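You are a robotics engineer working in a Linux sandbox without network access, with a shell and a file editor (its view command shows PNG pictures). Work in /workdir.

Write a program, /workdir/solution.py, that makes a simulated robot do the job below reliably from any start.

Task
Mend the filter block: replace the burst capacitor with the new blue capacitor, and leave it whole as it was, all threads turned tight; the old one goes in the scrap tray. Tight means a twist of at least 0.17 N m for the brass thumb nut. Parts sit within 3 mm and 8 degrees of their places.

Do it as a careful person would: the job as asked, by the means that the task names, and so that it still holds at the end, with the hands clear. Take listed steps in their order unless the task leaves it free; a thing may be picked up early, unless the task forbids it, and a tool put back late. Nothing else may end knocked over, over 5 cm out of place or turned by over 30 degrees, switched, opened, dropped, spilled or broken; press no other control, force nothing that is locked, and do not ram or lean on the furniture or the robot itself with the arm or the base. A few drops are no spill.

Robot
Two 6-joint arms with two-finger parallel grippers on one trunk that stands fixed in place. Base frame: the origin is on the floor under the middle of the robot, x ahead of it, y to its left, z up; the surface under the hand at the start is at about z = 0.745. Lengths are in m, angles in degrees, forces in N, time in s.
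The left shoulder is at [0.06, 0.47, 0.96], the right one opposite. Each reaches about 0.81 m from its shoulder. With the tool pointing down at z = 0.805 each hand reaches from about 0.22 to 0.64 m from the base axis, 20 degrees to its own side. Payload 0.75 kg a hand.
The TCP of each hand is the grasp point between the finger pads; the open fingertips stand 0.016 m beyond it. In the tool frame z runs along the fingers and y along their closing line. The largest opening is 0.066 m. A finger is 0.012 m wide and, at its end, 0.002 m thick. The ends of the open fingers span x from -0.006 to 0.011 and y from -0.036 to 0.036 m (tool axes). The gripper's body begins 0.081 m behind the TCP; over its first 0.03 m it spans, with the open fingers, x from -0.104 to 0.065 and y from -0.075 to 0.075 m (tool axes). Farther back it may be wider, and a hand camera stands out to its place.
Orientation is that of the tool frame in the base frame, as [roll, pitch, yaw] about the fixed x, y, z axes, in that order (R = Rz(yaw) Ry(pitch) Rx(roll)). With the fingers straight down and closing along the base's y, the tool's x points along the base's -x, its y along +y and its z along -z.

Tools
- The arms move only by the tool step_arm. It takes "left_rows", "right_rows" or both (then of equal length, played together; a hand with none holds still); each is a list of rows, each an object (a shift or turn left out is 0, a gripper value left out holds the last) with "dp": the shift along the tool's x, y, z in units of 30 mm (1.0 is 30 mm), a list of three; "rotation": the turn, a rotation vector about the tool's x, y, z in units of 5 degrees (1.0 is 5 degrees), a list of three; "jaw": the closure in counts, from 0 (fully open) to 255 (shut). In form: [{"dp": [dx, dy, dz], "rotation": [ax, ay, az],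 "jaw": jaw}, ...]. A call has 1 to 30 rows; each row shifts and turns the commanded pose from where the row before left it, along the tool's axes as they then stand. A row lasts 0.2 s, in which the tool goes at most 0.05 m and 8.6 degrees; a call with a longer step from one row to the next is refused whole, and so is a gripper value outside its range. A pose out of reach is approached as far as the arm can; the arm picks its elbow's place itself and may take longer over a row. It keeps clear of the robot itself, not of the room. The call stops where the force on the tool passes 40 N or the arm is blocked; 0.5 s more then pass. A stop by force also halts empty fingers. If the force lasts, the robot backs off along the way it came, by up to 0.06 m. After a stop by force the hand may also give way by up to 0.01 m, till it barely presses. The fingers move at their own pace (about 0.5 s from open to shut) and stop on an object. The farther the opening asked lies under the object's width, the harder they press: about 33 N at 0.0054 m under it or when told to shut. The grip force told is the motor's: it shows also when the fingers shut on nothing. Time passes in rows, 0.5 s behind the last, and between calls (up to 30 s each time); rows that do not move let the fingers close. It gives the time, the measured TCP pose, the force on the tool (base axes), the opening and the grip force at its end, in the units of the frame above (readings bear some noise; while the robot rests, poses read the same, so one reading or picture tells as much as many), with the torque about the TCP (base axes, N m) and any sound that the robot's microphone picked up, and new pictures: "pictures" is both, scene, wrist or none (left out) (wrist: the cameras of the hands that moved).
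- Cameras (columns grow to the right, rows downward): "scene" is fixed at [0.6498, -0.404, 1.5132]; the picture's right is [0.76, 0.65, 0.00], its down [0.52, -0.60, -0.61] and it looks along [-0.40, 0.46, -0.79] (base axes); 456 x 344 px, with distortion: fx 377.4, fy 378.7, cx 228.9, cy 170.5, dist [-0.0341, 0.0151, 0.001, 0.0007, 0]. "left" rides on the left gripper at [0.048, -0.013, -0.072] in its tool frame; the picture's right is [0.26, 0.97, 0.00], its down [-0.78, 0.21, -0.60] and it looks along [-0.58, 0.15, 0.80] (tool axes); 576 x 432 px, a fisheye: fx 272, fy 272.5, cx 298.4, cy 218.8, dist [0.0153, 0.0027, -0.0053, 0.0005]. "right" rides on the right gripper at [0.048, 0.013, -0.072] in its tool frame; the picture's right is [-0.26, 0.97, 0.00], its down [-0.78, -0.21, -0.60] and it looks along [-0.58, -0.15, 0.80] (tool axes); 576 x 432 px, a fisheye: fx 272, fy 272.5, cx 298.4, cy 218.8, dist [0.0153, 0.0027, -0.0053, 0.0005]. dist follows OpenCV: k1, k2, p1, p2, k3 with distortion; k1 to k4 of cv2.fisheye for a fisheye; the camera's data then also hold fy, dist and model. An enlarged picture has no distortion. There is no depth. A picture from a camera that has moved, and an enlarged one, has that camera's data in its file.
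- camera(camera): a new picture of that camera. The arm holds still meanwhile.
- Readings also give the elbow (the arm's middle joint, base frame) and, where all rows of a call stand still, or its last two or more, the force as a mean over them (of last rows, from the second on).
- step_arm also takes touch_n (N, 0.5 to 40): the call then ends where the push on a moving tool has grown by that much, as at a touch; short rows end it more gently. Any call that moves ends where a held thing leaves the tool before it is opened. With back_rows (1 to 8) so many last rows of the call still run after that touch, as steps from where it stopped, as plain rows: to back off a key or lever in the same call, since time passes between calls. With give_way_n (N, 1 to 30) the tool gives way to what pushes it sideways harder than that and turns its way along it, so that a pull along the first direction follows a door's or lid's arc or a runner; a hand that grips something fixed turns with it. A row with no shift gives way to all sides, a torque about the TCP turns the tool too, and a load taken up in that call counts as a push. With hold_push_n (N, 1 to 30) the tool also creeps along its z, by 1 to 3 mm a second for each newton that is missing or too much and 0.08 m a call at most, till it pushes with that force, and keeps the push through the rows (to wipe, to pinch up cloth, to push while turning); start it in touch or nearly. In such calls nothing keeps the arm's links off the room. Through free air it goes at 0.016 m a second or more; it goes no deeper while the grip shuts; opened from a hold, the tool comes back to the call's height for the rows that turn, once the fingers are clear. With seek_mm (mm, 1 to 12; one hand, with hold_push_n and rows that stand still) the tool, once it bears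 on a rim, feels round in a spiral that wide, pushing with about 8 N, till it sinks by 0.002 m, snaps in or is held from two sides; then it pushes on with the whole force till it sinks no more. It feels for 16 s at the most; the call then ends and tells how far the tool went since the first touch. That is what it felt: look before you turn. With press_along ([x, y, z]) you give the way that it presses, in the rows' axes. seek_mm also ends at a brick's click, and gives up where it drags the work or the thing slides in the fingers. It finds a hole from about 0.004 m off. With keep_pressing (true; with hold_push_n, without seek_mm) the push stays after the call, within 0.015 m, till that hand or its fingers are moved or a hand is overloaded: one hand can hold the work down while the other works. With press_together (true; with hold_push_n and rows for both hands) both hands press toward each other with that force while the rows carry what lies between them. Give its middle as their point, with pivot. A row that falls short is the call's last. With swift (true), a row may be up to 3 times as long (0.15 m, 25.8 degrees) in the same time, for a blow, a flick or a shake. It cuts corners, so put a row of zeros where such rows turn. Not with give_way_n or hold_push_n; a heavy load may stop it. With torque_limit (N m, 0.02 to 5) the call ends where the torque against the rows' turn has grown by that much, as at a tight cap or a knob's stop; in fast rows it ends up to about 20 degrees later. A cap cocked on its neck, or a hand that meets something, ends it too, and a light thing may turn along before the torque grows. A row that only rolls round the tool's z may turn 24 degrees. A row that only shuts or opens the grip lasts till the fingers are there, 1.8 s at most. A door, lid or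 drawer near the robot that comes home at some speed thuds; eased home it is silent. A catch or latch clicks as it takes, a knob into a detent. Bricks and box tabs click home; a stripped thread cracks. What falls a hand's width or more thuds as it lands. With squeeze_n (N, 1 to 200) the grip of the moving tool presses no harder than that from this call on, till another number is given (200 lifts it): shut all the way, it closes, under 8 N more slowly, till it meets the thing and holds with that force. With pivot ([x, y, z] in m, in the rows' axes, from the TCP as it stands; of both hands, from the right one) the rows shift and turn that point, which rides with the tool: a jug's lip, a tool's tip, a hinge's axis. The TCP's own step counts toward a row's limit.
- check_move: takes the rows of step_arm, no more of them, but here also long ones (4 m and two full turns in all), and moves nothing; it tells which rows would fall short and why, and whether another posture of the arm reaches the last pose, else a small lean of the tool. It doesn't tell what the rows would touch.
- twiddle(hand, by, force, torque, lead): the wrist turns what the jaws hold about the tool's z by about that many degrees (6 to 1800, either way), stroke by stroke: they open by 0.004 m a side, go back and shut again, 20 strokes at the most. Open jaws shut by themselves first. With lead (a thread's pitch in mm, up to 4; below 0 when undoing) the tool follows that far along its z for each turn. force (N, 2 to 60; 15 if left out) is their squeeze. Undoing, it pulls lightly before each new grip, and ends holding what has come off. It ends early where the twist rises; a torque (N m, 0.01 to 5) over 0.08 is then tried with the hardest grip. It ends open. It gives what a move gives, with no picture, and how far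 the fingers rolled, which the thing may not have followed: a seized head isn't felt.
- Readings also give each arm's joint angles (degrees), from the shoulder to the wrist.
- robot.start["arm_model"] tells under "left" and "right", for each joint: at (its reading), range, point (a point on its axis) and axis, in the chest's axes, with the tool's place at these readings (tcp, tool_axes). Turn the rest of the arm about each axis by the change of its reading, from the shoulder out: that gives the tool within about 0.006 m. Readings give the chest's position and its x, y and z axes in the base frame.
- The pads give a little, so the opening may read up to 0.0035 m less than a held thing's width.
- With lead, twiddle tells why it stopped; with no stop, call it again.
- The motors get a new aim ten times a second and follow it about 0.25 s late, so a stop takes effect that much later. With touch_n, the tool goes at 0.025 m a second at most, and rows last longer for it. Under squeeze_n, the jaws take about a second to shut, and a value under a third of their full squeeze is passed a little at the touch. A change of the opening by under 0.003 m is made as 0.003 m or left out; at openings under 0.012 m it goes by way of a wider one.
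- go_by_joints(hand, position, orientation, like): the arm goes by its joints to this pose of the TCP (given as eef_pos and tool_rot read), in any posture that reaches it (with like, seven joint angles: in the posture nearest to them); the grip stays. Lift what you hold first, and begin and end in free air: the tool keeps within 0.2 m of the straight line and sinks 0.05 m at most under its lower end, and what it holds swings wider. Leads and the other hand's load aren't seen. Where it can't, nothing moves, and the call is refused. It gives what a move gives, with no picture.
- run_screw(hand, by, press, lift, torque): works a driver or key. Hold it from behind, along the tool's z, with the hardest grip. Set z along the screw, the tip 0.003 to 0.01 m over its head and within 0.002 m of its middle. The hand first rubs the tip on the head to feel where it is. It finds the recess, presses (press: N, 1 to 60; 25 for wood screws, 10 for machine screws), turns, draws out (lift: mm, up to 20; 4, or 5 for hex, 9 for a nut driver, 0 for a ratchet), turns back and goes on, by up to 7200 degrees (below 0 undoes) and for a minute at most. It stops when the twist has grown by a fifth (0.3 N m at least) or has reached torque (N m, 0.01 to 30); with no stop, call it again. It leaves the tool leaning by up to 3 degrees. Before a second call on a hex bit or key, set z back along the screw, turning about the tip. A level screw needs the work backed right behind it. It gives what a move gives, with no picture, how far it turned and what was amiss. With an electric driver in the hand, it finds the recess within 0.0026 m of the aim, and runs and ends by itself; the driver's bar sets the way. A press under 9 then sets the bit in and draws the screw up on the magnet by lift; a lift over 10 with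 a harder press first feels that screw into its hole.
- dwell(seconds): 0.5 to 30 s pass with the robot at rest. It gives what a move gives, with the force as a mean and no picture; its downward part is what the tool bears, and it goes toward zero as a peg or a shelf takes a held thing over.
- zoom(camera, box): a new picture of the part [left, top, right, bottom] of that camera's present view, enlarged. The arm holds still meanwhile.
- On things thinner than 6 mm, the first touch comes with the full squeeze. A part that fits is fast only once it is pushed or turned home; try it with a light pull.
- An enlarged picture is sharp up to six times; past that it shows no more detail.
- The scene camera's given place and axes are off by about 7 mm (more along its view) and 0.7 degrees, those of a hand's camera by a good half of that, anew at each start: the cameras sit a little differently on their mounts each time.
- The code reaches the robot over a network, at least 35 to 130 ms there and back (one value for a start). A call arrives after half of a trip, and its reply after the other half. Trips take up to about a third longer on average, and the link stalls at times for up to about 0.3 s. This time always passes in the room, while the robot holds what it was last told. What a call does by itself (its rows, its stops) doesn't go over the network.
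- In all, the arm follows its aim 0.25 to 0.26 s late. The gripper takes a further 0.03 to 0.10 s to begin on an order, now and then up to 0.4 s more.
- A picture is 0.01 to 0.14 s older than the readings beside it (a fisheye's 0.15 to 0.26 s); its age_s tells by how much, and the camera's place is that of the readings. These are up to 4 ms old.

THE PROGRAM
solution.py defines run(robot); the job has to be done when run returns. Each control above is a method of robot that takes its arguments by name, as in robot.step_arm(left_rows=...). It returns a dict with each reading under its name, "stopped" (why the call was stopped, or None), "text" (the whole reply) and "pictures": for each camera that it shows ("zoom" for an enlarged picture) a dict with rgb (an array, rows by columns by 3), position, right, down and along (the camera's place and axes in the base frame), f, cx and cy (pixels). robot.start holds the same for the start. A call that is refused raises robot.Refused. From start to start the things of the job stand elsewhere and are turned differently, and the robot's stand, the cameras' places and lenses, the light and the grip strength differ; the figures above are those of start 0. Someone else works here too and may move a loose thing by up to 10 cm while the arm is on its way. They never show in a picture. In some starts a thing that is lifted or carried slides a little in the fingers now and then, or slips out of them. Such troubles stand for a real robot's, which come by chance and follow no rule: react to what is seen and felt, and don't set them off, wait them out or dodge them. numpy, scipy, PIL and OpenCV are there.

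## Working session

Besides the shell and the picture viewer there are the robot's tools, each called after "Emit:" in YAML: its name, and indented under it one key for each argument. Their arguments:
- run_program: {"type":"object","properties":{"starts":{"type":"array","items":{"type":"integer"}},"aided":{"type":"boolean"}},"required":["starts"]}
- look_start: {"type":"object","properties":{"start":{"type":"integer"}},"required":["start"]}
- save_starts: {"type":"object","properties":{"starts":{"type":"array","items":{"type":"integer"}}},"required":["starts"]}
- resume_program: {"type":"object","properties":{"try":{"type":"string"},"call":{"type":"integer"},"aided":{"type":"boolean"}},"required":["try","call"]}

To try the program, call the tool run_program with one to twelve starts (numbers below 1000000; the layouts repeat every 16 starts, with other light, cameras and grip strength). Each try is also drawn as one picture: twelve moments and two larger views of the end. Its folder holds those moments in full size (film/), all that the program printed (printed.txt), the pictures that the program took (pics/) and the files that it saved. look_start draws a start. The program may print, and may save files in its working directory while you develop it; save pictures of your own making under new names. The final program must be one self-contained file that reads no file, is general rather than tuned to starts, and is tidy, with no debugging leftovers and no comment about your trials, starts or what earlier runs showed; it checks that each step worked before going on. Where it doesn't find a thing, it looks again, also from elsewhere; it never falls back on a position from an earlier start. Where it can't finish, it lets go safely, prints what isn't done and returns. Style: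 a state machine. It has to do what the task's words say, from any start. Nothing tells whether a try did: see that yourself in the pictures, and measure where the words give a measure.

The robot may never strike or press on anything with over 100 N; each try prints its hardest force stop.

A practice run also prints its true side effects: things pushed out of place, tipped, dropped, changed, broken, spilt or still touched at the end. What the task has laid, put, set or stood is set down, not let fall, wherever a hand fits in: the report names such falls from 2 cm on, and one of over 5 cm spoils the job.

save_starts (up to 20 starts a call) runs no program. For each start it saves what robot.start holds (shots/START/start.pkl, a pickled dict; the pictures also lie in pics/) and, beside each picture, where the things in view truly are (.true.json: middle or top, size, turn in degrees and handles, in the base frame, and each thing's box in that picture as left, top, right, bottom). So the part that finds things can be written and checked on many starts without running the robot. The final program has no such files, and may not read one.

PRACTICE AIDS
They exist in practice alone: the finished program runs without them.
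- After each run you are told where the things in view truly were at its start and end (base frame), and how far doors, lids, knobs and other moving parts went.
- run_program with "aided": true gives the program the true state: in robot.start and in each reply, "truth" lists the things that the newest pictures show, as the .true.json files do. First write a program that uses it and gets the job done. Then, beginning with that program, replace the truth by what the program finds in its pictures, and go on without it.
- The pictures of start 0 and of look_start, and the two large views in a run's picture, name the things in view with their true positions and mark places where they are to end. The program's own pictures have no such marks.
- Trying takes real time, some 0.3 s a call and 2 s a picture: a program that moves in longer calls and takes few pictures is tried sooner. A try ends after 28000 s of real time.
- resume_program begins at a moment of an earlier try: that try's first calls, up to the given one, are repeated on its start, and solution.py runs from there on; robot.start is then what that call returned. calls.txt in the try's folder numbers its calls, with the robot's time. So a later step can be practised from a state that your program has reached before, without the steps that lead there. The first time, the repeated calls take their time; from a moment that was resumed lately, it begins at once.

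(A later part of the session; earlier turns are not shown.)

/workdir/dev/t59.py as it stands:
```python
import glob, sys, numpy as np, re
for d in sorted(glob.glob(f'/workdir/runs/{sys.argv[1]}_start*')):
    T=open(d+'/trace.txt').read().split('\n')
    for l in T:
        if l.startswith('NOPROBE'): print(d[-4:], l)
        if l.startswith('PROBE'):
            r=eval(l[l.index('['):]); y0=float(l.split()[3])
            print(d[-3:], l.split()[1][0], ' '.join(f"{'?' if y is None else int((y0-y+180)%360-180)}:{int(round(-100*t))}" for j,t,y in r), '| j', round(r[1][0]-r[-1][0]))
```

Emit:
run_program:
  starts: [421,423,425,428,429,430,431,432]
  aided: true

```text
start 421: the program ran to its end; ended at 883 s after 639 calls; force stops 0; side effects: none; picture: runs/060_start421/film.png
truly, at the start (base frame, m): grey filter cover middle [0.375, 0.13, 0.8], turned -90.0 degrees; blue capacitor middle [0.339, 0.267, 0.768], turned 44.0 degrees; brass thumb nut middle [0.375, 0.194, 0.823], turned -90.0 degrees; brass thumb nut middle [0.375, 0.066, 0.823], turned -90.0 degrees; scrap tray top [0.398, -0.095, 0.761], turned -90.0 degrees; spare rectifier valve middle [0.58, 0.46, 0.815], turned -90.0 degrees; scrap tray middle [0.398, -0.095, 0.769], turned -90.0 degrees; spare power valve middle [0.58, 0.52, 0.817], turned -90.0 degrees; spare preamp valve middle [0.585, 0.345, 0.798], turned -90.0 degrees; filter block middle [0.403, 0.13, 0.793], turned -90.0 degrees; valve rack middle [0.565, 0.4, 0.756], turned -90.0 degrees; filter board middle [0.388, 0.13, 0.761], turned -90.0 degrees; speaker plug middle [0.528, -0.07, 0.752], turned -177.0 degrees; valve type knob middle [0.711, 0.42, 0.829], turned to -0.0 degrees (shut -50.0, open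 100.0); glass beaker middle [0.63, 0.605, 0.8], turned -90.0 degrees; valve tester switch middle [0.714, 0.5, 0.823], turned to -12.0 degrees (shut -12.0, open 12.0)
truly, at the end (base frame, m): grey filter cover middle [0.374, 0.132, 0.8], turned -90.0 degrees; brass thumb nut middle [0.375, 0.195, 0.823], turned 158.0 degrees; brass thumb nut middle [0.374, 0.067, 0.823], turned 96.0 degrees; burst capacitor middle [0.372, -0.077, 0.772], turned -150.0 degrees; scrap tray top [0.398, -0.095, 0.761], turned -90.0 degrees; filter block middle [0.403, 0.131, 0.793], turned -90.0 degrees; valve rack middle [0.565, 0.4, 0.756], turned -90.0 degrees; filter board middle [0.388, 0.13, 0.761], turned -90.0 degrees; scrap tray middle [0.398, -0.095, 0.769], turned -90.0 degrees; rectifier retainer middle [0.623, -0.537, 0.857], turned to -0.0 degrees (shut 0.0, open 14.0); speaker lead middle [0.574, -0.215, 0.748]; rectifier valve middle [0.637, -0.547, 0.833], turned -91.0 degrees; fuse cap middle [0.594, -0.65, 0.896], turned -91.0 degrees; left power valve retainer middle [0.622, -0.604, 0.857], turned to -0.0 degrees (shut 0.0, open 14.0); power valve middle [0.636, -0.613, 0.831], turned -91.0 degrees; glass beaker middle [0.63, 0.605, 0.8], turned -90.0 degrees
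truly, parts that move: valve type knob turns from -50 (shut) to 100 (open) degrees: -0 at the start, -0 to -0 on the way, -0 at the end; valve tester switch turns from -12 (shut) to 12 (open) degrees: -12 at the start, -12 to -12 on the way, -12 at the end; test button slides from 0 (shut) to 2 (open) mm: -0 at the start, -0 to -0 on the way, -0 at the end; bench outlet switch turns from -12 (shut) to 12 (open) degrees: -12 at the start, -12 to -12 on the way, -12 at the end; rectifier retainer turns from 0 (shut) to 14 (open) degrees: -0 at the start, -0 to -0 on the way, -0 at the end; amplifier power switch turns from -18 (shut) to 18 (open) degrees: -18 at the start, -18 to -18 on the way, -18 at the end; left power valve retainer turns from 0 (shut) to 14 (open) degrees: -0 at the start, -0 to -0 on the way, -0 at the end

start 423: the program ran to its end; ended at 1112 s after 779 calls; force stops 0; side effects: none; picture: runs/060_start423/film.png
truly, at the start (base frame, m): grey filter cover middle [0.375, -0.02, 0.8], turned -90.0 degrees; blue capacitor middle [0.356, 0.11, 0.768], turned 76.0 degrees; brass thumb nut middle [0.375, 0.044, 0.823], turned -90.0 degrees; brass thumb nut middle [0.375, -0.084, 0.823], turned -90.0 degrees; scrap tray top [0.398, -0.245, 0.761], turned -90.0 degrees; scrap tray middle [0.398, -0.245, 0.769], turned -90.0 degrees; filter block middle [0.403, -0.02, 0.793], turned -90.0 degrees; filter board middle [0.388, -0.02, 0.761], turned -90.0 degrees; speaker plug middle [0.528, -0.22, 0.752], turned -177.0 degrees; dummy load middle [0.607, -0.14, 0.781], turned -90.0 degrees; speaker lead middle [0.574, -0.365, 0.748]; amplifier plug middle [0.705, -0.028, 0.793], turned -90.0 degrees; amplifier cord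 middle [0.661, -0.378, 0.768]; bench outlet switch middle [0.709, 0.05, 0.784], turned to -12.0 degrees (shut -12.0, open 12.0); spare preamp valve middle [0.585, 0.195, 0.798], turned -90.0 degrees
truly, at the end (base frame, m): grey filter cover middle [0.378, -0.019, 0.8], turned -90.0 degrees; brass thumb nut middle [0.377, 0.045, 0.823], turned 100.0 degrees; brass thumb nut middle [0.377, -0.083, 0.823], turned 169.0 degrees; burst capacitor middle [0.421, -0.26, 0.772], turned -60.0 degrees; scrap tray top [0.399, -0.244, 0.761], turned -90.0 degrees; scrap tray middle [0.399, -0.244, 0.769], turned -90.0 degrees; spare rectifier valve middle [0.58, 0.31, 0.815], turned -90.0 degrees; speaker plug middle [0.528, -0.22, 0.752], turned -177.0 degrees; speaker lead middle [0.574, -0.365, 0.748]; glass fuse middle [0.537, 0.21, 0.779], turned -90.0 degrees; valve rack middle [0.565, 0.25, 0.756], turned -90.0 degrees; blackened fuse middle [0.537, 0.165, 0.779], turned -90.0 degrees; spare preamp valve middle [0.585, 0.195, 0.798], turned -90.0 degrees; amplifier cord middle [0.661, -0.378, 0.768]; filter block middle [0.405, -0.019, 0.793], turned -90.0 degrees; filter board middle [0.389, -0.019, 0.761], turned -90.0 degrees
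truly, parts that move: bench outlet switch turns from -12 (shut) to 12 (open) degrees: -12 at the start, -12 to -12 on the way, -12 at the end; test button slides from 0 (shut) to 2 (open) mm: -0 at the start, -0 to -0 on the way, -0 at the end; valve type knob turns from -50 (shut) to 100 (open) degrees: -0 at the start, -0 to -0 on the way, -0 at the end
seat_cover: the cover does not go into its place

start 425: the program ran to its end; ended at 932 s after 653 calls; force stops 0; side effects: none; picture: runs/060_start425/film.png
truly, at the start (base frame, m): grey filter cover middle [0.425, 0.18, 0.8], turned -90.0 degrees; blue capacitor middle [0.344, 0.121, 0.768], turned -176.0 degrees; brass thumb nut middle [0.425, 0.244, 0.823], turned -90.0 degrees; brass thumb nut middle [0.425, 0.116, 0.823], turned -90.0 degrees; scrap tray top [0.448, -0.045, 0.761], turned -90.0 degrees; scrap tray middle [0.448, -0.045, 0.769], turned -90.0 degrees; filter block middle [0.453, 0.18, 0.793], turned -90.0 degrees; filter board middle [0.438, 0.18, 0.761], turned -90.0 degrees; speaker plug middle [0.578, -0.02, 0.752], turned -177.0 degrees; spare preamp valve middle [0.635, 0.395, 0.798], turned -90.0 degrees
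truly, at the end (base frame, m): grey filter cover middle [0.427, 0.181, 0.8], turned -91.0 degrees; brass thumb nut middle [0.427, 0.244, 0.823], turned 121.0 degrees; brass thumb nut middle [0.427, 0.116, 0.823], turned 160.0 degrees; burst capacitor middle [0.422, -0.027, 0.772], turned -151.0 degrees; scrap tray top [0.449, -0.046, 0.761], turned -90.0 degrees; filter block middle [0.455, 0.179, 0.793], turned -90.0 degrees; filter board middle [0.439, 0.179, 0.761], turned -90.0 degrees; blackened fuse middle [0.587, 0.365, 0.779], turned -90.0 degrees; glass fuse middle [0.587, 0.41, 0.779], turned -90.0 degrees; spare preamp valve middle [0.635, 0.395, 0.798], turned -90.0 degrees; spare rectifier valve middle [0.63, 0.51, 0.815], turned -90.0 degrees; valve rack middle [0.615, 0.45, 0.756], turned -90.0 degrees; rectifier retainer middle [0.673, -0.488, 0.857], turned to -0.0 degrees (shut 0.0, open 14.0); spare power valve middle [0.63, 0.57, 0.817], turned -90.0 degrees; fuse cap middle [0.644, -0.6, 0.896], turned -91.0 degrees; scrap tray middle [0.449, -0.046, 0.769], turned -90.0 degrees
truly, parts that move: amplifier power switch turns from -18 (shut) to 18 (open) degrees: -18 at the start, -18 to -18 on the way, -18 at the end; test button slides from 0 (shut) to 2 (open) mm: -0 at the start, -0 to -0 on the way, -0 at the end; valve type knob turns from -50 (shut) to 100 (open) degrees: -0 at the start, -0 to -0 on the way, -0 at the end; bench outlet switch turns from -12 (shut) to 12 (open) degrees: -12 at the start, -12 to -12 on the way, -12 at the end; rectifier retainer turns from 0 (shut) to 14 (open) degrees: -0 at the start, -0 to -0 on the way, -0 at the end
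put_aside: the left hand was stopped: stopped in row 22 (left hand): the held thing left the tool; the commanded pose is now the measured one
seat_new: the left hand was stopped: stopped in row 4 (left hand): the held thing left the tool; the commanded pose is now the measured one

start 428: the program ran to its end; ended at 840 s after 559 calls; force stops 0; side effects: none; picture: runs/060_start428/film.png
truly, at the start (base frame, m): grey filter cover middle [0.375, -0.02, 0.8], turned -90.0 degrees; blue capacitor middle [0.339, 0.173, 0.768], turned 1.0 degrees; brass thumb nut middle [0.375, 0.044, 0.823], turned -90.0 degrees; brass thumb nut middle [0.375, -0.084, 0.823], turned -90.0 degrees; scrap tray top [0.398, -0.245, 0.761], turned -90.0 degrees; spare preamp valve middle [0.585, 0.195, 0.798], turned -90.0 degrees; filter block middle [0.403, -0.02, 0.793], turned -90.0 degrees; filter board middle [0.388, -0.02, 0.761], turned -90.0 degrees; spare rectifier valve middle [0.58, 0.31, 0.815], turned -90.0 degrees; valve rack middle [0.565, 0.25, 0.756], turned -90.0 degrees; scrap tray middle [0.398, -0.245, 0.769], turned -90.0 degrees; test button middle [0.717, 0.155, 0.822], slid to -0.0 (shut 0.0, open 0.002); speaker plug middle [0.528, -0.22, 0.752], turned -177.0 degrees; valve type knob middle [0.711, 0.27, 0.829], turned to -0.0 degrees (shut -50.0, open 100.0); dummy load middle [0.607, -0.14, 0.781], turned -90.0 degrees; bench outlet switch middle [0.709, 0.05, 0.784], turned to -12.0 degrees (shut -12.0, open 12.0)
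truly, at the end (base frame, m): grey filter cover middle [0.375, -0.02, 0.8], turned -90.0 degrees; brass thumb nut middle [0.375, 0.043, 0.823], turned 129.0 degrees; brass thumb nut middle [0.374, -0.085, 0.823], turned 158.0 degrees; burst capacitor middle [0.419, -0.26, 0.772], turned -60.0 degrees; scrap tray top [0.398, -0.245, 0.761], turned -90.0 degrees; scrap tray middle [0.398, -0.245, 0.769], turned -90.0 degrees; spare power valve middle [0.58, 0.37, 0.817], turned -90.0 degrees; spare rectifier valve middle [0.58, 0.31, 0.815], turned -90.0 degrees; speaker plug middle [0.528, -0.22, 0.752], turned -177.0 degrees; speaker lead middle [0.574, -0.365, 0.748]; valve rack middle [0.565, 0.25, 0.756], turned -90.0 degrees; blackened fuse middle [0.537, 0.165, 0.779], turned -90.0 degrees; spare preamp valve middle [0.585, 0.195, 0.798], turned -90.0 degrees; glass beaker middle [0.63, 0.455, 0.8], turned -90.0 degrees; amplifier cord middle [0.661, -0.378, 0.768]; filter block middle [0.402, -0.021, 0.793], turned -90.0 degrees
truly, parts that move: test button slides from 0 (shut) to 2 (open) mm: -0 at the start, -0 to -0 on the way, -0 at the end; valve type knob turns from -50 (shut) to 100 (open) degrees: -0 at the start, -0 to -0 on the way, -0 at the end; bench outlet switch turns from -12 (shut) to 12 (open) degrees: -12 at the start, -12 to -12 on the way, -12 at the end; valve tester switch turns from -12 (shut) to 12 (open) degrees: -12 at the start, -12 to -12 on the way, -12 at the end

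start 429: the program ran to its end; ended at 834 s after 571 calls; force stops 0; side effects: none; picture: runs/060_start429/film.png
truly, at the start (base frame, m): grey filter cover middle [0.425, 0.03, 0.8], turned -90.0 degrees; blue capacitor middle [0.347, 0.036, 0.768], turned -103.0 degrees; brass thumb nut middle [0.425, 0.094, 0.823], turned -90.0 degrees; brass thumb nut middle [0.425, -0.034, 0.823], turned -90.0 degrees; scrap tray top [0.448, -0.195, 0.761], turned -90.0 degrees; scrap tray middle [0.448, -0.195, 0.769], turned -90.0 degrees; filter block middle [0.453, 0.03, 0.793], turned -90.0 degrees; filter board middle [0.438, 0.03, 0.761], turned -90.0 degrees; speaker plug middle [0.578, -0.17, 0.752], turned -177.0 degrees; dummy load middle [0.658, -0.09, 0.781], turned -90.0 degrees; spare preamp valve middle [0.635, 0.245, 0.798], turned -90.0 degrees; spare rectifier valve middle [0.63, 0.36, 0.815], turned -90.0 degrees
truly, at the end (base frame, m): grey filter cover middle [0.424, 0.03, 0.8], turned -90.0 degrees; brass thumb nut middle [0.424, 0.093, 0.823], turned 129.0 degrees; brass thumb nut middle [0.424, -0.035, 0.823], turned 127.0 degrees; burst capacitor middle [0.467, -0.213, 0.772], turned 119.0 degrees; scrap tray top [0.448, -0.195, 0.761], turned -90.0 degrees; scrap tray middle [0.448, -0.195, 0.769], turned -90.0 degrees; glass fuse middle [0.587, 0.26, 0.779], turned -90.0 degrees; spare rectifier valve middle [0.63, 0.36, 0.815], turned -90.0 degrees; spare power valve middle [0.63, 0.42, 0.817], turned -90.0 degrees; blackened fuse middle [0.587, 0.215, 0.779], turned -90.0 degrees; valve rack middle [0.615, 0.3, 0.756], turned -90.0 degrees; speaker lead middle [0.624, -0.315, 0.748]; spare preamp valve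 middle [0.635, 0.245, 0.798], turned -90.0 degrees; speaker plug middle [0.578, -0.17, 0.752], turned -177.0 degrees; filter block middle [0.452, 0.029, 0.793], turned -90.0 degrees; filter board middle [0.438, 0.03, 0.761], turned -90.0 degrees
truly, parts that move: test button slides from 0 (shut) to 2 (open) mm: -0 at the start, -0 to -0 on the way, -0 at the end; valve type knob turns from -50 (shut) to 100 (open) degrees: -0 at the start, -0 to -0 on the way, -0 at the end; bench outlet switch turns from -12 (shut) to 12 (open) degrees: -12 at the start, -12 to -12 on the way, -12 at the end

start 430: the program ran to its end; ended at 906 s after 586 calls; force stops 0; side effects: none; picture: runs/060_start430/film.png
truly, at the start (base frame, m): grey filter cover middle [0.425, 0.03, 0.8], turned -90.0 degrees; blue capacitor middle [0.404, 0.181, 0.768], turned -11.0 degrees; brass thumb nut middle [0.425, 0.094, 0.823], turned -90.0 degrees; brass thumb nut middle [0.425, -0.034, 0.823], turned -90.0 degrees; scrap tray top [0.448, -0.195, 0.761], turned -90.0 degrees; scrap tray middle [0.448, -0.195, 0.769], turned -90.0 degrees; filter block middle [0.453, 0.03, 0.793], turned -90.0 degrees; filter board middle [0.438, 0.03, 0.761], turned -90.0 degrees; speaker plug middle [0.578, -0.17, 0.752], turned -177.0 degrees; dummy load middle [0.658, -0.09, 0.781], turned -90.0 degrees; speaker lead middle [0.624, -0.315, 0.748]; spare preamp valve middle [0.635, 0.245, 0.798], turned -90.0 degrees
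truly, at the end (base frame, m): grey filter cover middle [0.425, 0.03, 0.8], turned -91.0 degrees; brass thumb nut middle [0.425, 0.095, 0.823], turned 127.0 degrees; brass thumb nut middle [0.424, -0.033, 0.823], turned 158.0 degrees; burst capacitor middle [0.467, -0.212, 0.772], turned 120.0 degrees; scrap tray top [0.448, -0.195, 0.761], turned -90.0 degrees; scrap tray middle [0.448, -0.195, 0.769], turned -90.0 degrees; spare power valve middle [0.63, 0.42, 0.817], turned -90.0 degrees; spare rectifier valve middle [0.63, 0.36, 0.815], turned -90.0 degrees; speaker lead middle [0.624, -0.315, 0.748]; speaker plug middle [0.578, -0.17, 0.752], turned -177.0 degrees; valve rack middle [0.615, 0.3, 0.756], turned -90.0 degrees; spare preamp valve middle [0.635, 0.245, 0.798], turned -90.0 degrees
truly, parts that move: test button slides from 0 (shut) to 2 (open) mm: -0 at the start, -0 to -0 on the way, -0 at the end; valve type knob turns from -50 (shut) to 100 (open) degrees: -0 at the start, -0 to -0 on the way, -0 at the end; bench outlet switch turns from -12 (shut) to 12 (open) degrees: -12 at the start, -12 to -12 on the way, -12 at the end

start 431: the program ran to its end; ended at 751 s after 416 calls; force stops 0; side effects: none; picture: runs/060_start431/film.png
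truly, at the start (base frame, m): grey filter cover middle [0.325, 0.03, 0.8], turned -90.0 degrees; blue capacitor middle [0.399, 0.248, 0.768], turned -138.0 degrees; brass thumb nut middle [0.325, 0.094, 0.823], turned -90.0 degrees; brass thumb nut middle [0.325, -0.034, 0.823], turned -90.0 degrees; scrap tray top [0.348, -0.195, 0.761], turned -90.0 degrees; scrap tray middle [0.348, -0.195, 0.769], turned -90.0 degrees; filter block middle [0.353, 0.03, 0.793], turned -90.0 degrees; filter board middle [0.338, 0.03, 0.761], turned -90.0 degrees; speaker plug middle [0.478, -0.17, 0.752], turned -177.0 degrees; dummy load middle [0.558, -0.09, 0.781], turned -90.0 degrees; blackened fuse middle [0.487, 0.215, 0.779], turned -90.0 degrees; glass fuse middle [0.487, 0.26, 0.779], turned -90.0 degrees; spare preamp valve middle [0.535, 0.245, 0.798], turned -90.0 degrees; spare rectifier valve middle [0.53, 0.36, 0.815], turned -90.0 degrees; speaker lead middle [0.524, -0.315, 0.748]; valve rack middle [0.515, 0.3, 0.756], turned -90.0 degrees
truly, at the end (base frame, m): grey filter cover middle [0.324, 0.03, 0.8], turned -90.0 degrees; brass thumb nut middle [0.324, 0.093, 0.823], turned 148.0 degrees; brass thumb nut middle [0.324, -0.035, 0.823], turned 79.0 degrees; burst capacitor middle [0.32, -0.181, 0.772], turned -30.0 degrees; scrap tray top [0.348, -0.195, 0.761], turned -90.0 degrees; spare rectifier valve middle [0.53, 0.36, 0.815], turned -90.0 degrees; scrap tray middle [0.348, -0.195, 0.769], turned -90.0 degrees; valve rack middle [0.515, 0.3, 0.756], turned -90.0 degrees; spare preamp valve middle [0.535, 0.245, 0.798], turned -90.0 degrees; speaker lead middle [0.524, -0.315, 0.748]; speaker plug middle [0.478, -0.17, 0.752], turned -177.0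 degrees; amplifier cord middle [0.611, -0.328, 0.768]; filter block middle [0.352, 0.029, 0.793], turned -90.0 degrees; filter board middle [0.338, 0.03, 0.761], turned -90.0 degrees; left power valve retainer middle [0.572, -0.704, 0.857], turned to -0.0 degrees (shut 0.0, open 14.0); insulated screwdriver middle [0.678, -0.485, 0.755], turned 103.0 degrees
truly, parts that move: bench outlet switch turns from -12 (shut) to 12 (open) degrees: -12 at the start, -12 to -12 on the way, -12 at the end; valve type knob turns from -50 (shut) to 100 (open) degrees: -0 at the start, -0 to -0 on the way, -0 at the end; test button slides from 0 (shut) to 2 (open) mm: -0 at the start, -0 to -0 on the way, -0 at the end; valve tester switch turns from -12 (shut) to 12 (open) degrees: -12 at the start, -12 to -12 on the way, -12 at the end; rectifier retainer turns from 0 (shut) to 14 (open) degrees: -0 at the start, -0 to -0 on the way, -0 at the end; left power valve retainer turns from 0 (shut) to 14 (open) degrees: -0 at the start, -0 to -0 on the way, -0 at the end

start 432: the program ran to its end; ended at 881 s after 619 calls; force stops 0; side effects: none; picture: runs/060_start432/film.png
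truly, at the start (base frame, m): grey filter cover middle [0.375, 0.03, 0.8], turned -90.0 degrees; blue capacitor middle [0.472, 0.245, 0.768], turned 171.0 degrees; brass thumb nut middle [0.375, 0.094, 0.823], turned -90.0 degrees; brass thumb nut middle [0.375, -0.034, 0.823], turned -90.0 degrees; scrap tray top [0.398, -0.195, 0.761], turned -90.0 degrees; scrap tray middle [0.398, -0.195, 0.769], turned -90.0 degrees; filter block middle [0.403, 0.03, 0.793], turned -90.0 degrees; blackened fuse middle [0.537, 0.215, 0.779], turned -90.0 degrees; glass fuse middle [0.537, 0.26, 0.779], turned -90.0 degrees; filter board middle [0.388, 0.03, 0.761], turned -90.0 degrees; spare preamp valve middle [0.585, 0.245, 0.798], turned -90.0 degrees; spare rectifier valve middle [0.58, 0.36, 0.815], turned -90.0 degrees; valve rack middle [0.565, 0.3, 0.756], turned -90.0 degrees; speaker plug middle [0.528, -0.17, 0.752], turned -177.0 degrees; spare power valve middle [0.58, 0.42, 0.817], turned -90.0 degrees; dummy load middle [0.608, -0.09, 0.781], turned -90.0 degrees
truly, at the end (base frame, m): grey filter cover middle [0.377, 0.031, 0.8], turned -90.0 degrees; brass thumb nut middle [0.376, 0.095, 0.823], turned 128.0 degrees; brass thumb nut middle [0.376, -0.033, 0.823], turned 132.0 degrees; burst capacitor middle [0.418, -0.207, 0.772], turned -59.0 degrees; scrap tray top [0.399, -0.194, 0.761], turned -90.0 degrees; scrap tray middle [0.399, -0.194, 0.769], turned -90.0 degrees; spare rectifier valve middle [0.58, 0.36, 0.815], turned -90.0 degrees; spare power valve middle [0.58, 0.42, 0.817], turned -90.0 degrees; glass fuse middle [0.537, 0.26, 0.779], turned -90.0 degrees; blackened fuse middle [0.537, 0.215, 0.779], turned -90.0 degrees; valve rack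 middle [0.565, 0.3, 0.756], turned -90.0 degrees; speaker lead middle [0.574, -0.315, 0.748]; speaker plug middle [0.528, -0.17, 0.752], turned -177.0 degrees; filter block middle [0.404, 0.031, 0.793], turned -90.0 degrees; glass beaker middle [0.63, 0.505, 0.8], turned -90.0 degrees; filter board middle [0.389, 0.031, 0.761], turned -90.0 degrees
truly, parts that move: test button slides from 0 (shut) to 2 (open) mm: -0 at the start, -0 to -0 on the way, -0 at the end; valve type knob turns from -50 (shut) to 100 (open) degrees: -0 at the start, -0 to -0 on the way, -0 at the end; bench outlet switch turns from -12 (shut) to 12 (open) degrees: -12 at the start, -12 to -12 on the way, -12 at the end; valve tester switch turns from -12 (shut) to 12 (open) degrees: -12 at the start, -12 to -12 on the way, -12 at the end
```

```bash
cd /workdir; ls; ls runs 2>/dev/null | tail -5; python3 dev/t59.py 060
```

```text
__pycache__
dev
pics
runs
shots
solution.py
src
start0
060_start428
060_start429
060_start430
060_start431
060_start432
421 r -36:6 -17:-7 -14:-9 -12:-13 -9:-12 -6:-13 -3:-13 0:-13 3:-15 6:-16 9:-16 12:-17 15:-20 18:-19 21:-19 24:-20 27:-19 30:-24 33:-24 | j 51
421 r -37:7 -18:-9 -15:-13 -12:-11 -9:-10 -6:-10 -4:-12 -1:-12 2:-14 5:-13 8:-12 11:-13 14:-16 17:-16 19:-18 22:-22 25:-19 27:-21 30:-20 | j 51
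421 l -31:5 -18:-9 -15:-10 -13:-18 -10:-21 -7:-23 -5:-30 -3:-31 | j 17
421 l -30:4 -18:-14 -15:-7 -12:-13 -9:-18 -7:-27 -4:-31 | j 15
423 r -41:5 -21:-10 -19:-21 -16:-21 -13:-22 -10:-25 -7:-28 -7:-26 -6:-32 | j -21
423 r -29:5 -19:-17 -16:-15 -17:-10 -17:-2 -17:-6 -17:-10 -17:-10 -17:-14 -16:-14 -14:-15 -15:1 -15:1 -15:-6 -15:-4 -15:-4 -15:-4 -15:-4 -15:-4 | j -48
423 l -32:4 -18:-11 -15:-11 -12:-8 -9:-8 -6:-12 -3:-12 0:-16 3:-15 5:-16 8:-17 11:-16 14:-16 17:-17 20:-23 21:-16 24:-20 27:-22 29:-27 | j 50
423 l -31:10 -22:-9 -17:-12 -14:-9 -11:-9 -8:-10 -5:-7 -3:-13 0:-13 3:-14 6:-16 8:-15 10:-11 13:-16 15:-15 18:-18 20:-19 23:-13 25:-20 | j 53
425 r -34:9 -19:-12 -15:-16 -13:-19 -11:-8 -10:-22 -9:-25 -9:7 -9:1 -10:-1 -10:-7 -10:-14 -9:-24 -9:-19 -7:-32 | j 39
425 r -29:-1 -18:-13 -14:-18 -12:-19 -9:-26 -6:-32 | j 12
425 l -29:7 -19:-10 -15:-12 -12:-8 -10:-13 -7:-11 -3:-10 0:-10 3:-13 6:-15 8:-16 11:-15 14:-18 17:-12 20:-17 23:-21 26:-16 28:-20 31:-17 | j 52
425 l -26:3 -18:-14 -15:-8 -12:-11 -9:-11 -6:-14 -4:-12 -1:-15 3:-14 6:-15 8:-15 11:-15 14:-13 17:-18 20:-21 23:-16 26:-18 28:-19 32:-18 | j 52
428 r -30:8 -23:-2 -21:-10 -18:-15 -15:-12 -14:-13 -12:-12 -10:-18 -9:-18 -7:-24 -5:-29 -3:-27 -2:-33 | j -37
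428 r -25:9 -18:-12 -15:-7 -12:-12 -9:-19 -7:-22 -5:-28 -3:-29 -1:-38 | j -21
428 l -25:6 -18:-11 -16:-9 -13:-14 -11:-18 -10:-22 -8:-24 -6:-25 -4:-34 | j 20
428 l -29:7 -19:-9 -16:-12 -13:-14 -10:-23 -8:-20 -6:-26 -4:-31 | j 18
429 r -29:7 -19:-9 -16:-12 -14:-14 -12:-17 -10:-19 -8:-22 -7:-26 -5:-27 -3:-35 | j -24
429 r -23:10 -19:-10 -16:-12 -14:-14 -12:-14 -11:-18 -8:-22 -6:-25 -5:-29 -4:-33 | j -24
429 l -24:8 -18:-10 -15:-12 -13:-15 -10:-17 -8:-20 -6:-21 -4:-30 -2:-35 | j 20
429 l -27:6 -18:-12 -16:-14 -13:-17 -10:-15 -7:-24 -5:-26 -3:-34 | j 18
430 r -26:8 -19:-12 -17:-11 -15:-15 -13:-19 -10:-16 -8:-26 -6:-31 | j -18
430 r -32:5 -18:-13 -15:-13 -12:-19 -11:-26 -8:-26 -6:-31 | j -14
430 l -23:9 -17:-13 -15:-10 -12:-12 -10:-17 -7:-21 -5:-27 -3:-32 | j 17
430 l -30:5 -18:-11 -15:-10 -12:-17 -9:-16 -6:-25 -4:-26 -2:-32 | j 18
t431 NOPROBE right nut
t431 NOPROBE left nut
432 r -30:8 -18:-11 -15:-10 -12:-13 -9:-12 -6:-12 -4:-15 -1:-14 3:-16 5:-15 8:-15 11:-16 14:-13 17:-18 20:-21 23:-18 26:-18 29:-21 31:-19 | j -51
432 r -24:13 -19:-14 -15:-19 -13:-16 -10:-16 -7:-16 -4:-15 -1:-13 2:-13 5:-14 8:-13 11:-13 14:-17 17:-14 20:-14 22:-16 23:-10 24:-13 24:2 | j -51
432 l -30:9 -19:-11 -16:-11 -14:-15 -12:-17 -10:-17 -8:-20 -7:-22 -5:-23 -4:-27 -2:-35 | j 27
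432 l -24:8 -19:-8 -16:-13 -13:-13 -10:-17 -8:-19 -6:-24 -4:-29 -3:-32 | j 21
```

```bash
cd /workdir; python3 dev/sum.py 060; cat dev/probe.py; cat dev/mk.sh; wc -l src/*
```

```text
060_start421 t=883  gr0 un8 pa49 un57 pa100 pa109 i131 so134 ct154 sn158 sc189 sn221 tn267 sn339 tn360 f422 f637
   seek@212(9s) seek@247(14s) seek@263(5s)
060_start423 t=1112  gr0 un8 pa48 un57 pa100 pa109 i133 so136 ct157 sn160 sc198 r255 sc266 sn314 tn346 sn406 tn434 f526 f777
   seek@223(18s) seek@239(18s) seek@252(18s) 
   !! t=481 seat_cover: the cover does not go into its place
   seek@288(18s) seek@305(15s) seek@342(8s) F15@549: F16@552: F16@555: F14@558: F16@561: F14@564: F17@567: F15@570: F13@579: F15@582: F18@585: F16@588: F18@591: F19@594: F19@597: F20@600: F18@603: F20@606: F21@609: STOP@612
060_start425 t=932  gr0 un8 pa49 r50 pa53 un73 pa113 pa122 i145 so148 ct170 sn174 r185 sn186 sc212 sn250 tn284 sn334 tn363 f421 f651
   STOP@50 SND@50:thud 
   !! t=116 put_aside: the left hand was stopped: stopped in row 22 (left hand): the held thing left the tool; the commanded pose is now the measured one
   STOP@185 
   !! t=364 seat_new: the left hand was stopped: stopped in row 4 (left hand): the held thing left the tool; the commanded pose is now the measured one
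   seek@241(18s) seek@280(18s) seek@359(8s) F14@474: F17@477: F17@480: F16@483: F15@486: F13@495: F14@498: F17@501: F15@504: F17@507:
060_start428 t=840  gr0 un8 pa52 un60 pa104 pa113 i136 so139 ct158 sn161 sc187 sn225 tn248 sn297 tn329 f399 f557
   seek@216(9s) seek@325(16s)
060_start429 t=834  gr0 un8 pa50 un59 pa114 pa123 i145 so148 ct169 sn172 sc211 sn242 tn265 sn325 tn352 f417 f569
   
060_start430 t=906  gr0 un11 pa54 un63 pa107 pa116 i141 so144 ct166 sn169 sc205 sn238 tn263 sn324 tn353 f442 f584
   seek@229(9s) seek@349(6s)
060_start431 t=751  gr0 un8 pa48 un57 pa95 pa104 i127 so131 ct154 sn157 sc182 sn220 tn243 sn303 tn326 f391 f413
   F22@142:lift
060_start432 t=881  gr0 un9 pa48 un57 pa103 pa111 i133 so136 ct160 sn163 sc190 sn221 tn250 sn306 tn336 f393 f617
   seek@212(19s) seek@332(12s)

def probe(J, nut):
    def yaw(arm):
        o = J.link.call('camera', camera=arm.name)
        at = J.link.origin @ nut.home
        n = [x for x in o.get('truth', []) if 'nut' in x['name'] and abs(1000 * x['centre'][1] - at[1, 3]) < 20]
        return n[0]['yaw'] if n else None
    def state(arm):
        tw = [arm.twist]
        J.link.call('dwell', seconds=0.5); tw.append(arm.twist)
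        y = yaw(arm)
        return (round(float(arm.joints[5]), 1), round(float(np.mean(tw)), 2), y)
    arm = J.reach_round(nut, 1)
    y0 = yaw(arm)
    if y0 is None: return note('NOPROBE', nut.name)
    arm.roll(150)
    J.take(arm, nut, FULL_GRIP)
    for cycle in range(2):
        for k in range(8):
            arm.roll(-15, 0, 5)
            y = yaw(arm)
            if y is not None and wrap(y - y0) > 22: break
        rows = [state(arm)]
        for k in range(18):
            y = rows[-1][2]
            arm.roll(3.0 if y is None else max(3.0, wrap(y - y0) - 17), 0, 5)
            rows.append(state(arm))
            if rows[-1][1] > 0.3: break
        note('PROBE', nut.name, y0, rows)
    arm.grip(nut.opening); arm.rise(30)
_run0 = run
def run(robot):
    try:
        JOB[:] = [Job(robot)]; J = JOB[0]; J.run()
        for nut in J.nuts[::-1]:
            if nut.tight and J.new.seated: probe(J, nut)
        J.finish()
    except Exception:
        note(_tb.format_exc())
    finally:
        dump()
#!/bin/bash
cat /workdir/src/[0-9]*.py /workdir/dev/devtail.py - | sed 's/^        good = found & /        self.edges = edges; self.good = good = found \& /' > /workdir/solution.py
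  137 src/10_geometry.py
  309 src/20_pictures.py
  278 src/30_parts.py
  298 src/40_arm.py
  418 src/50_bench.py
  376 src/60_job.py
 1816 total
```

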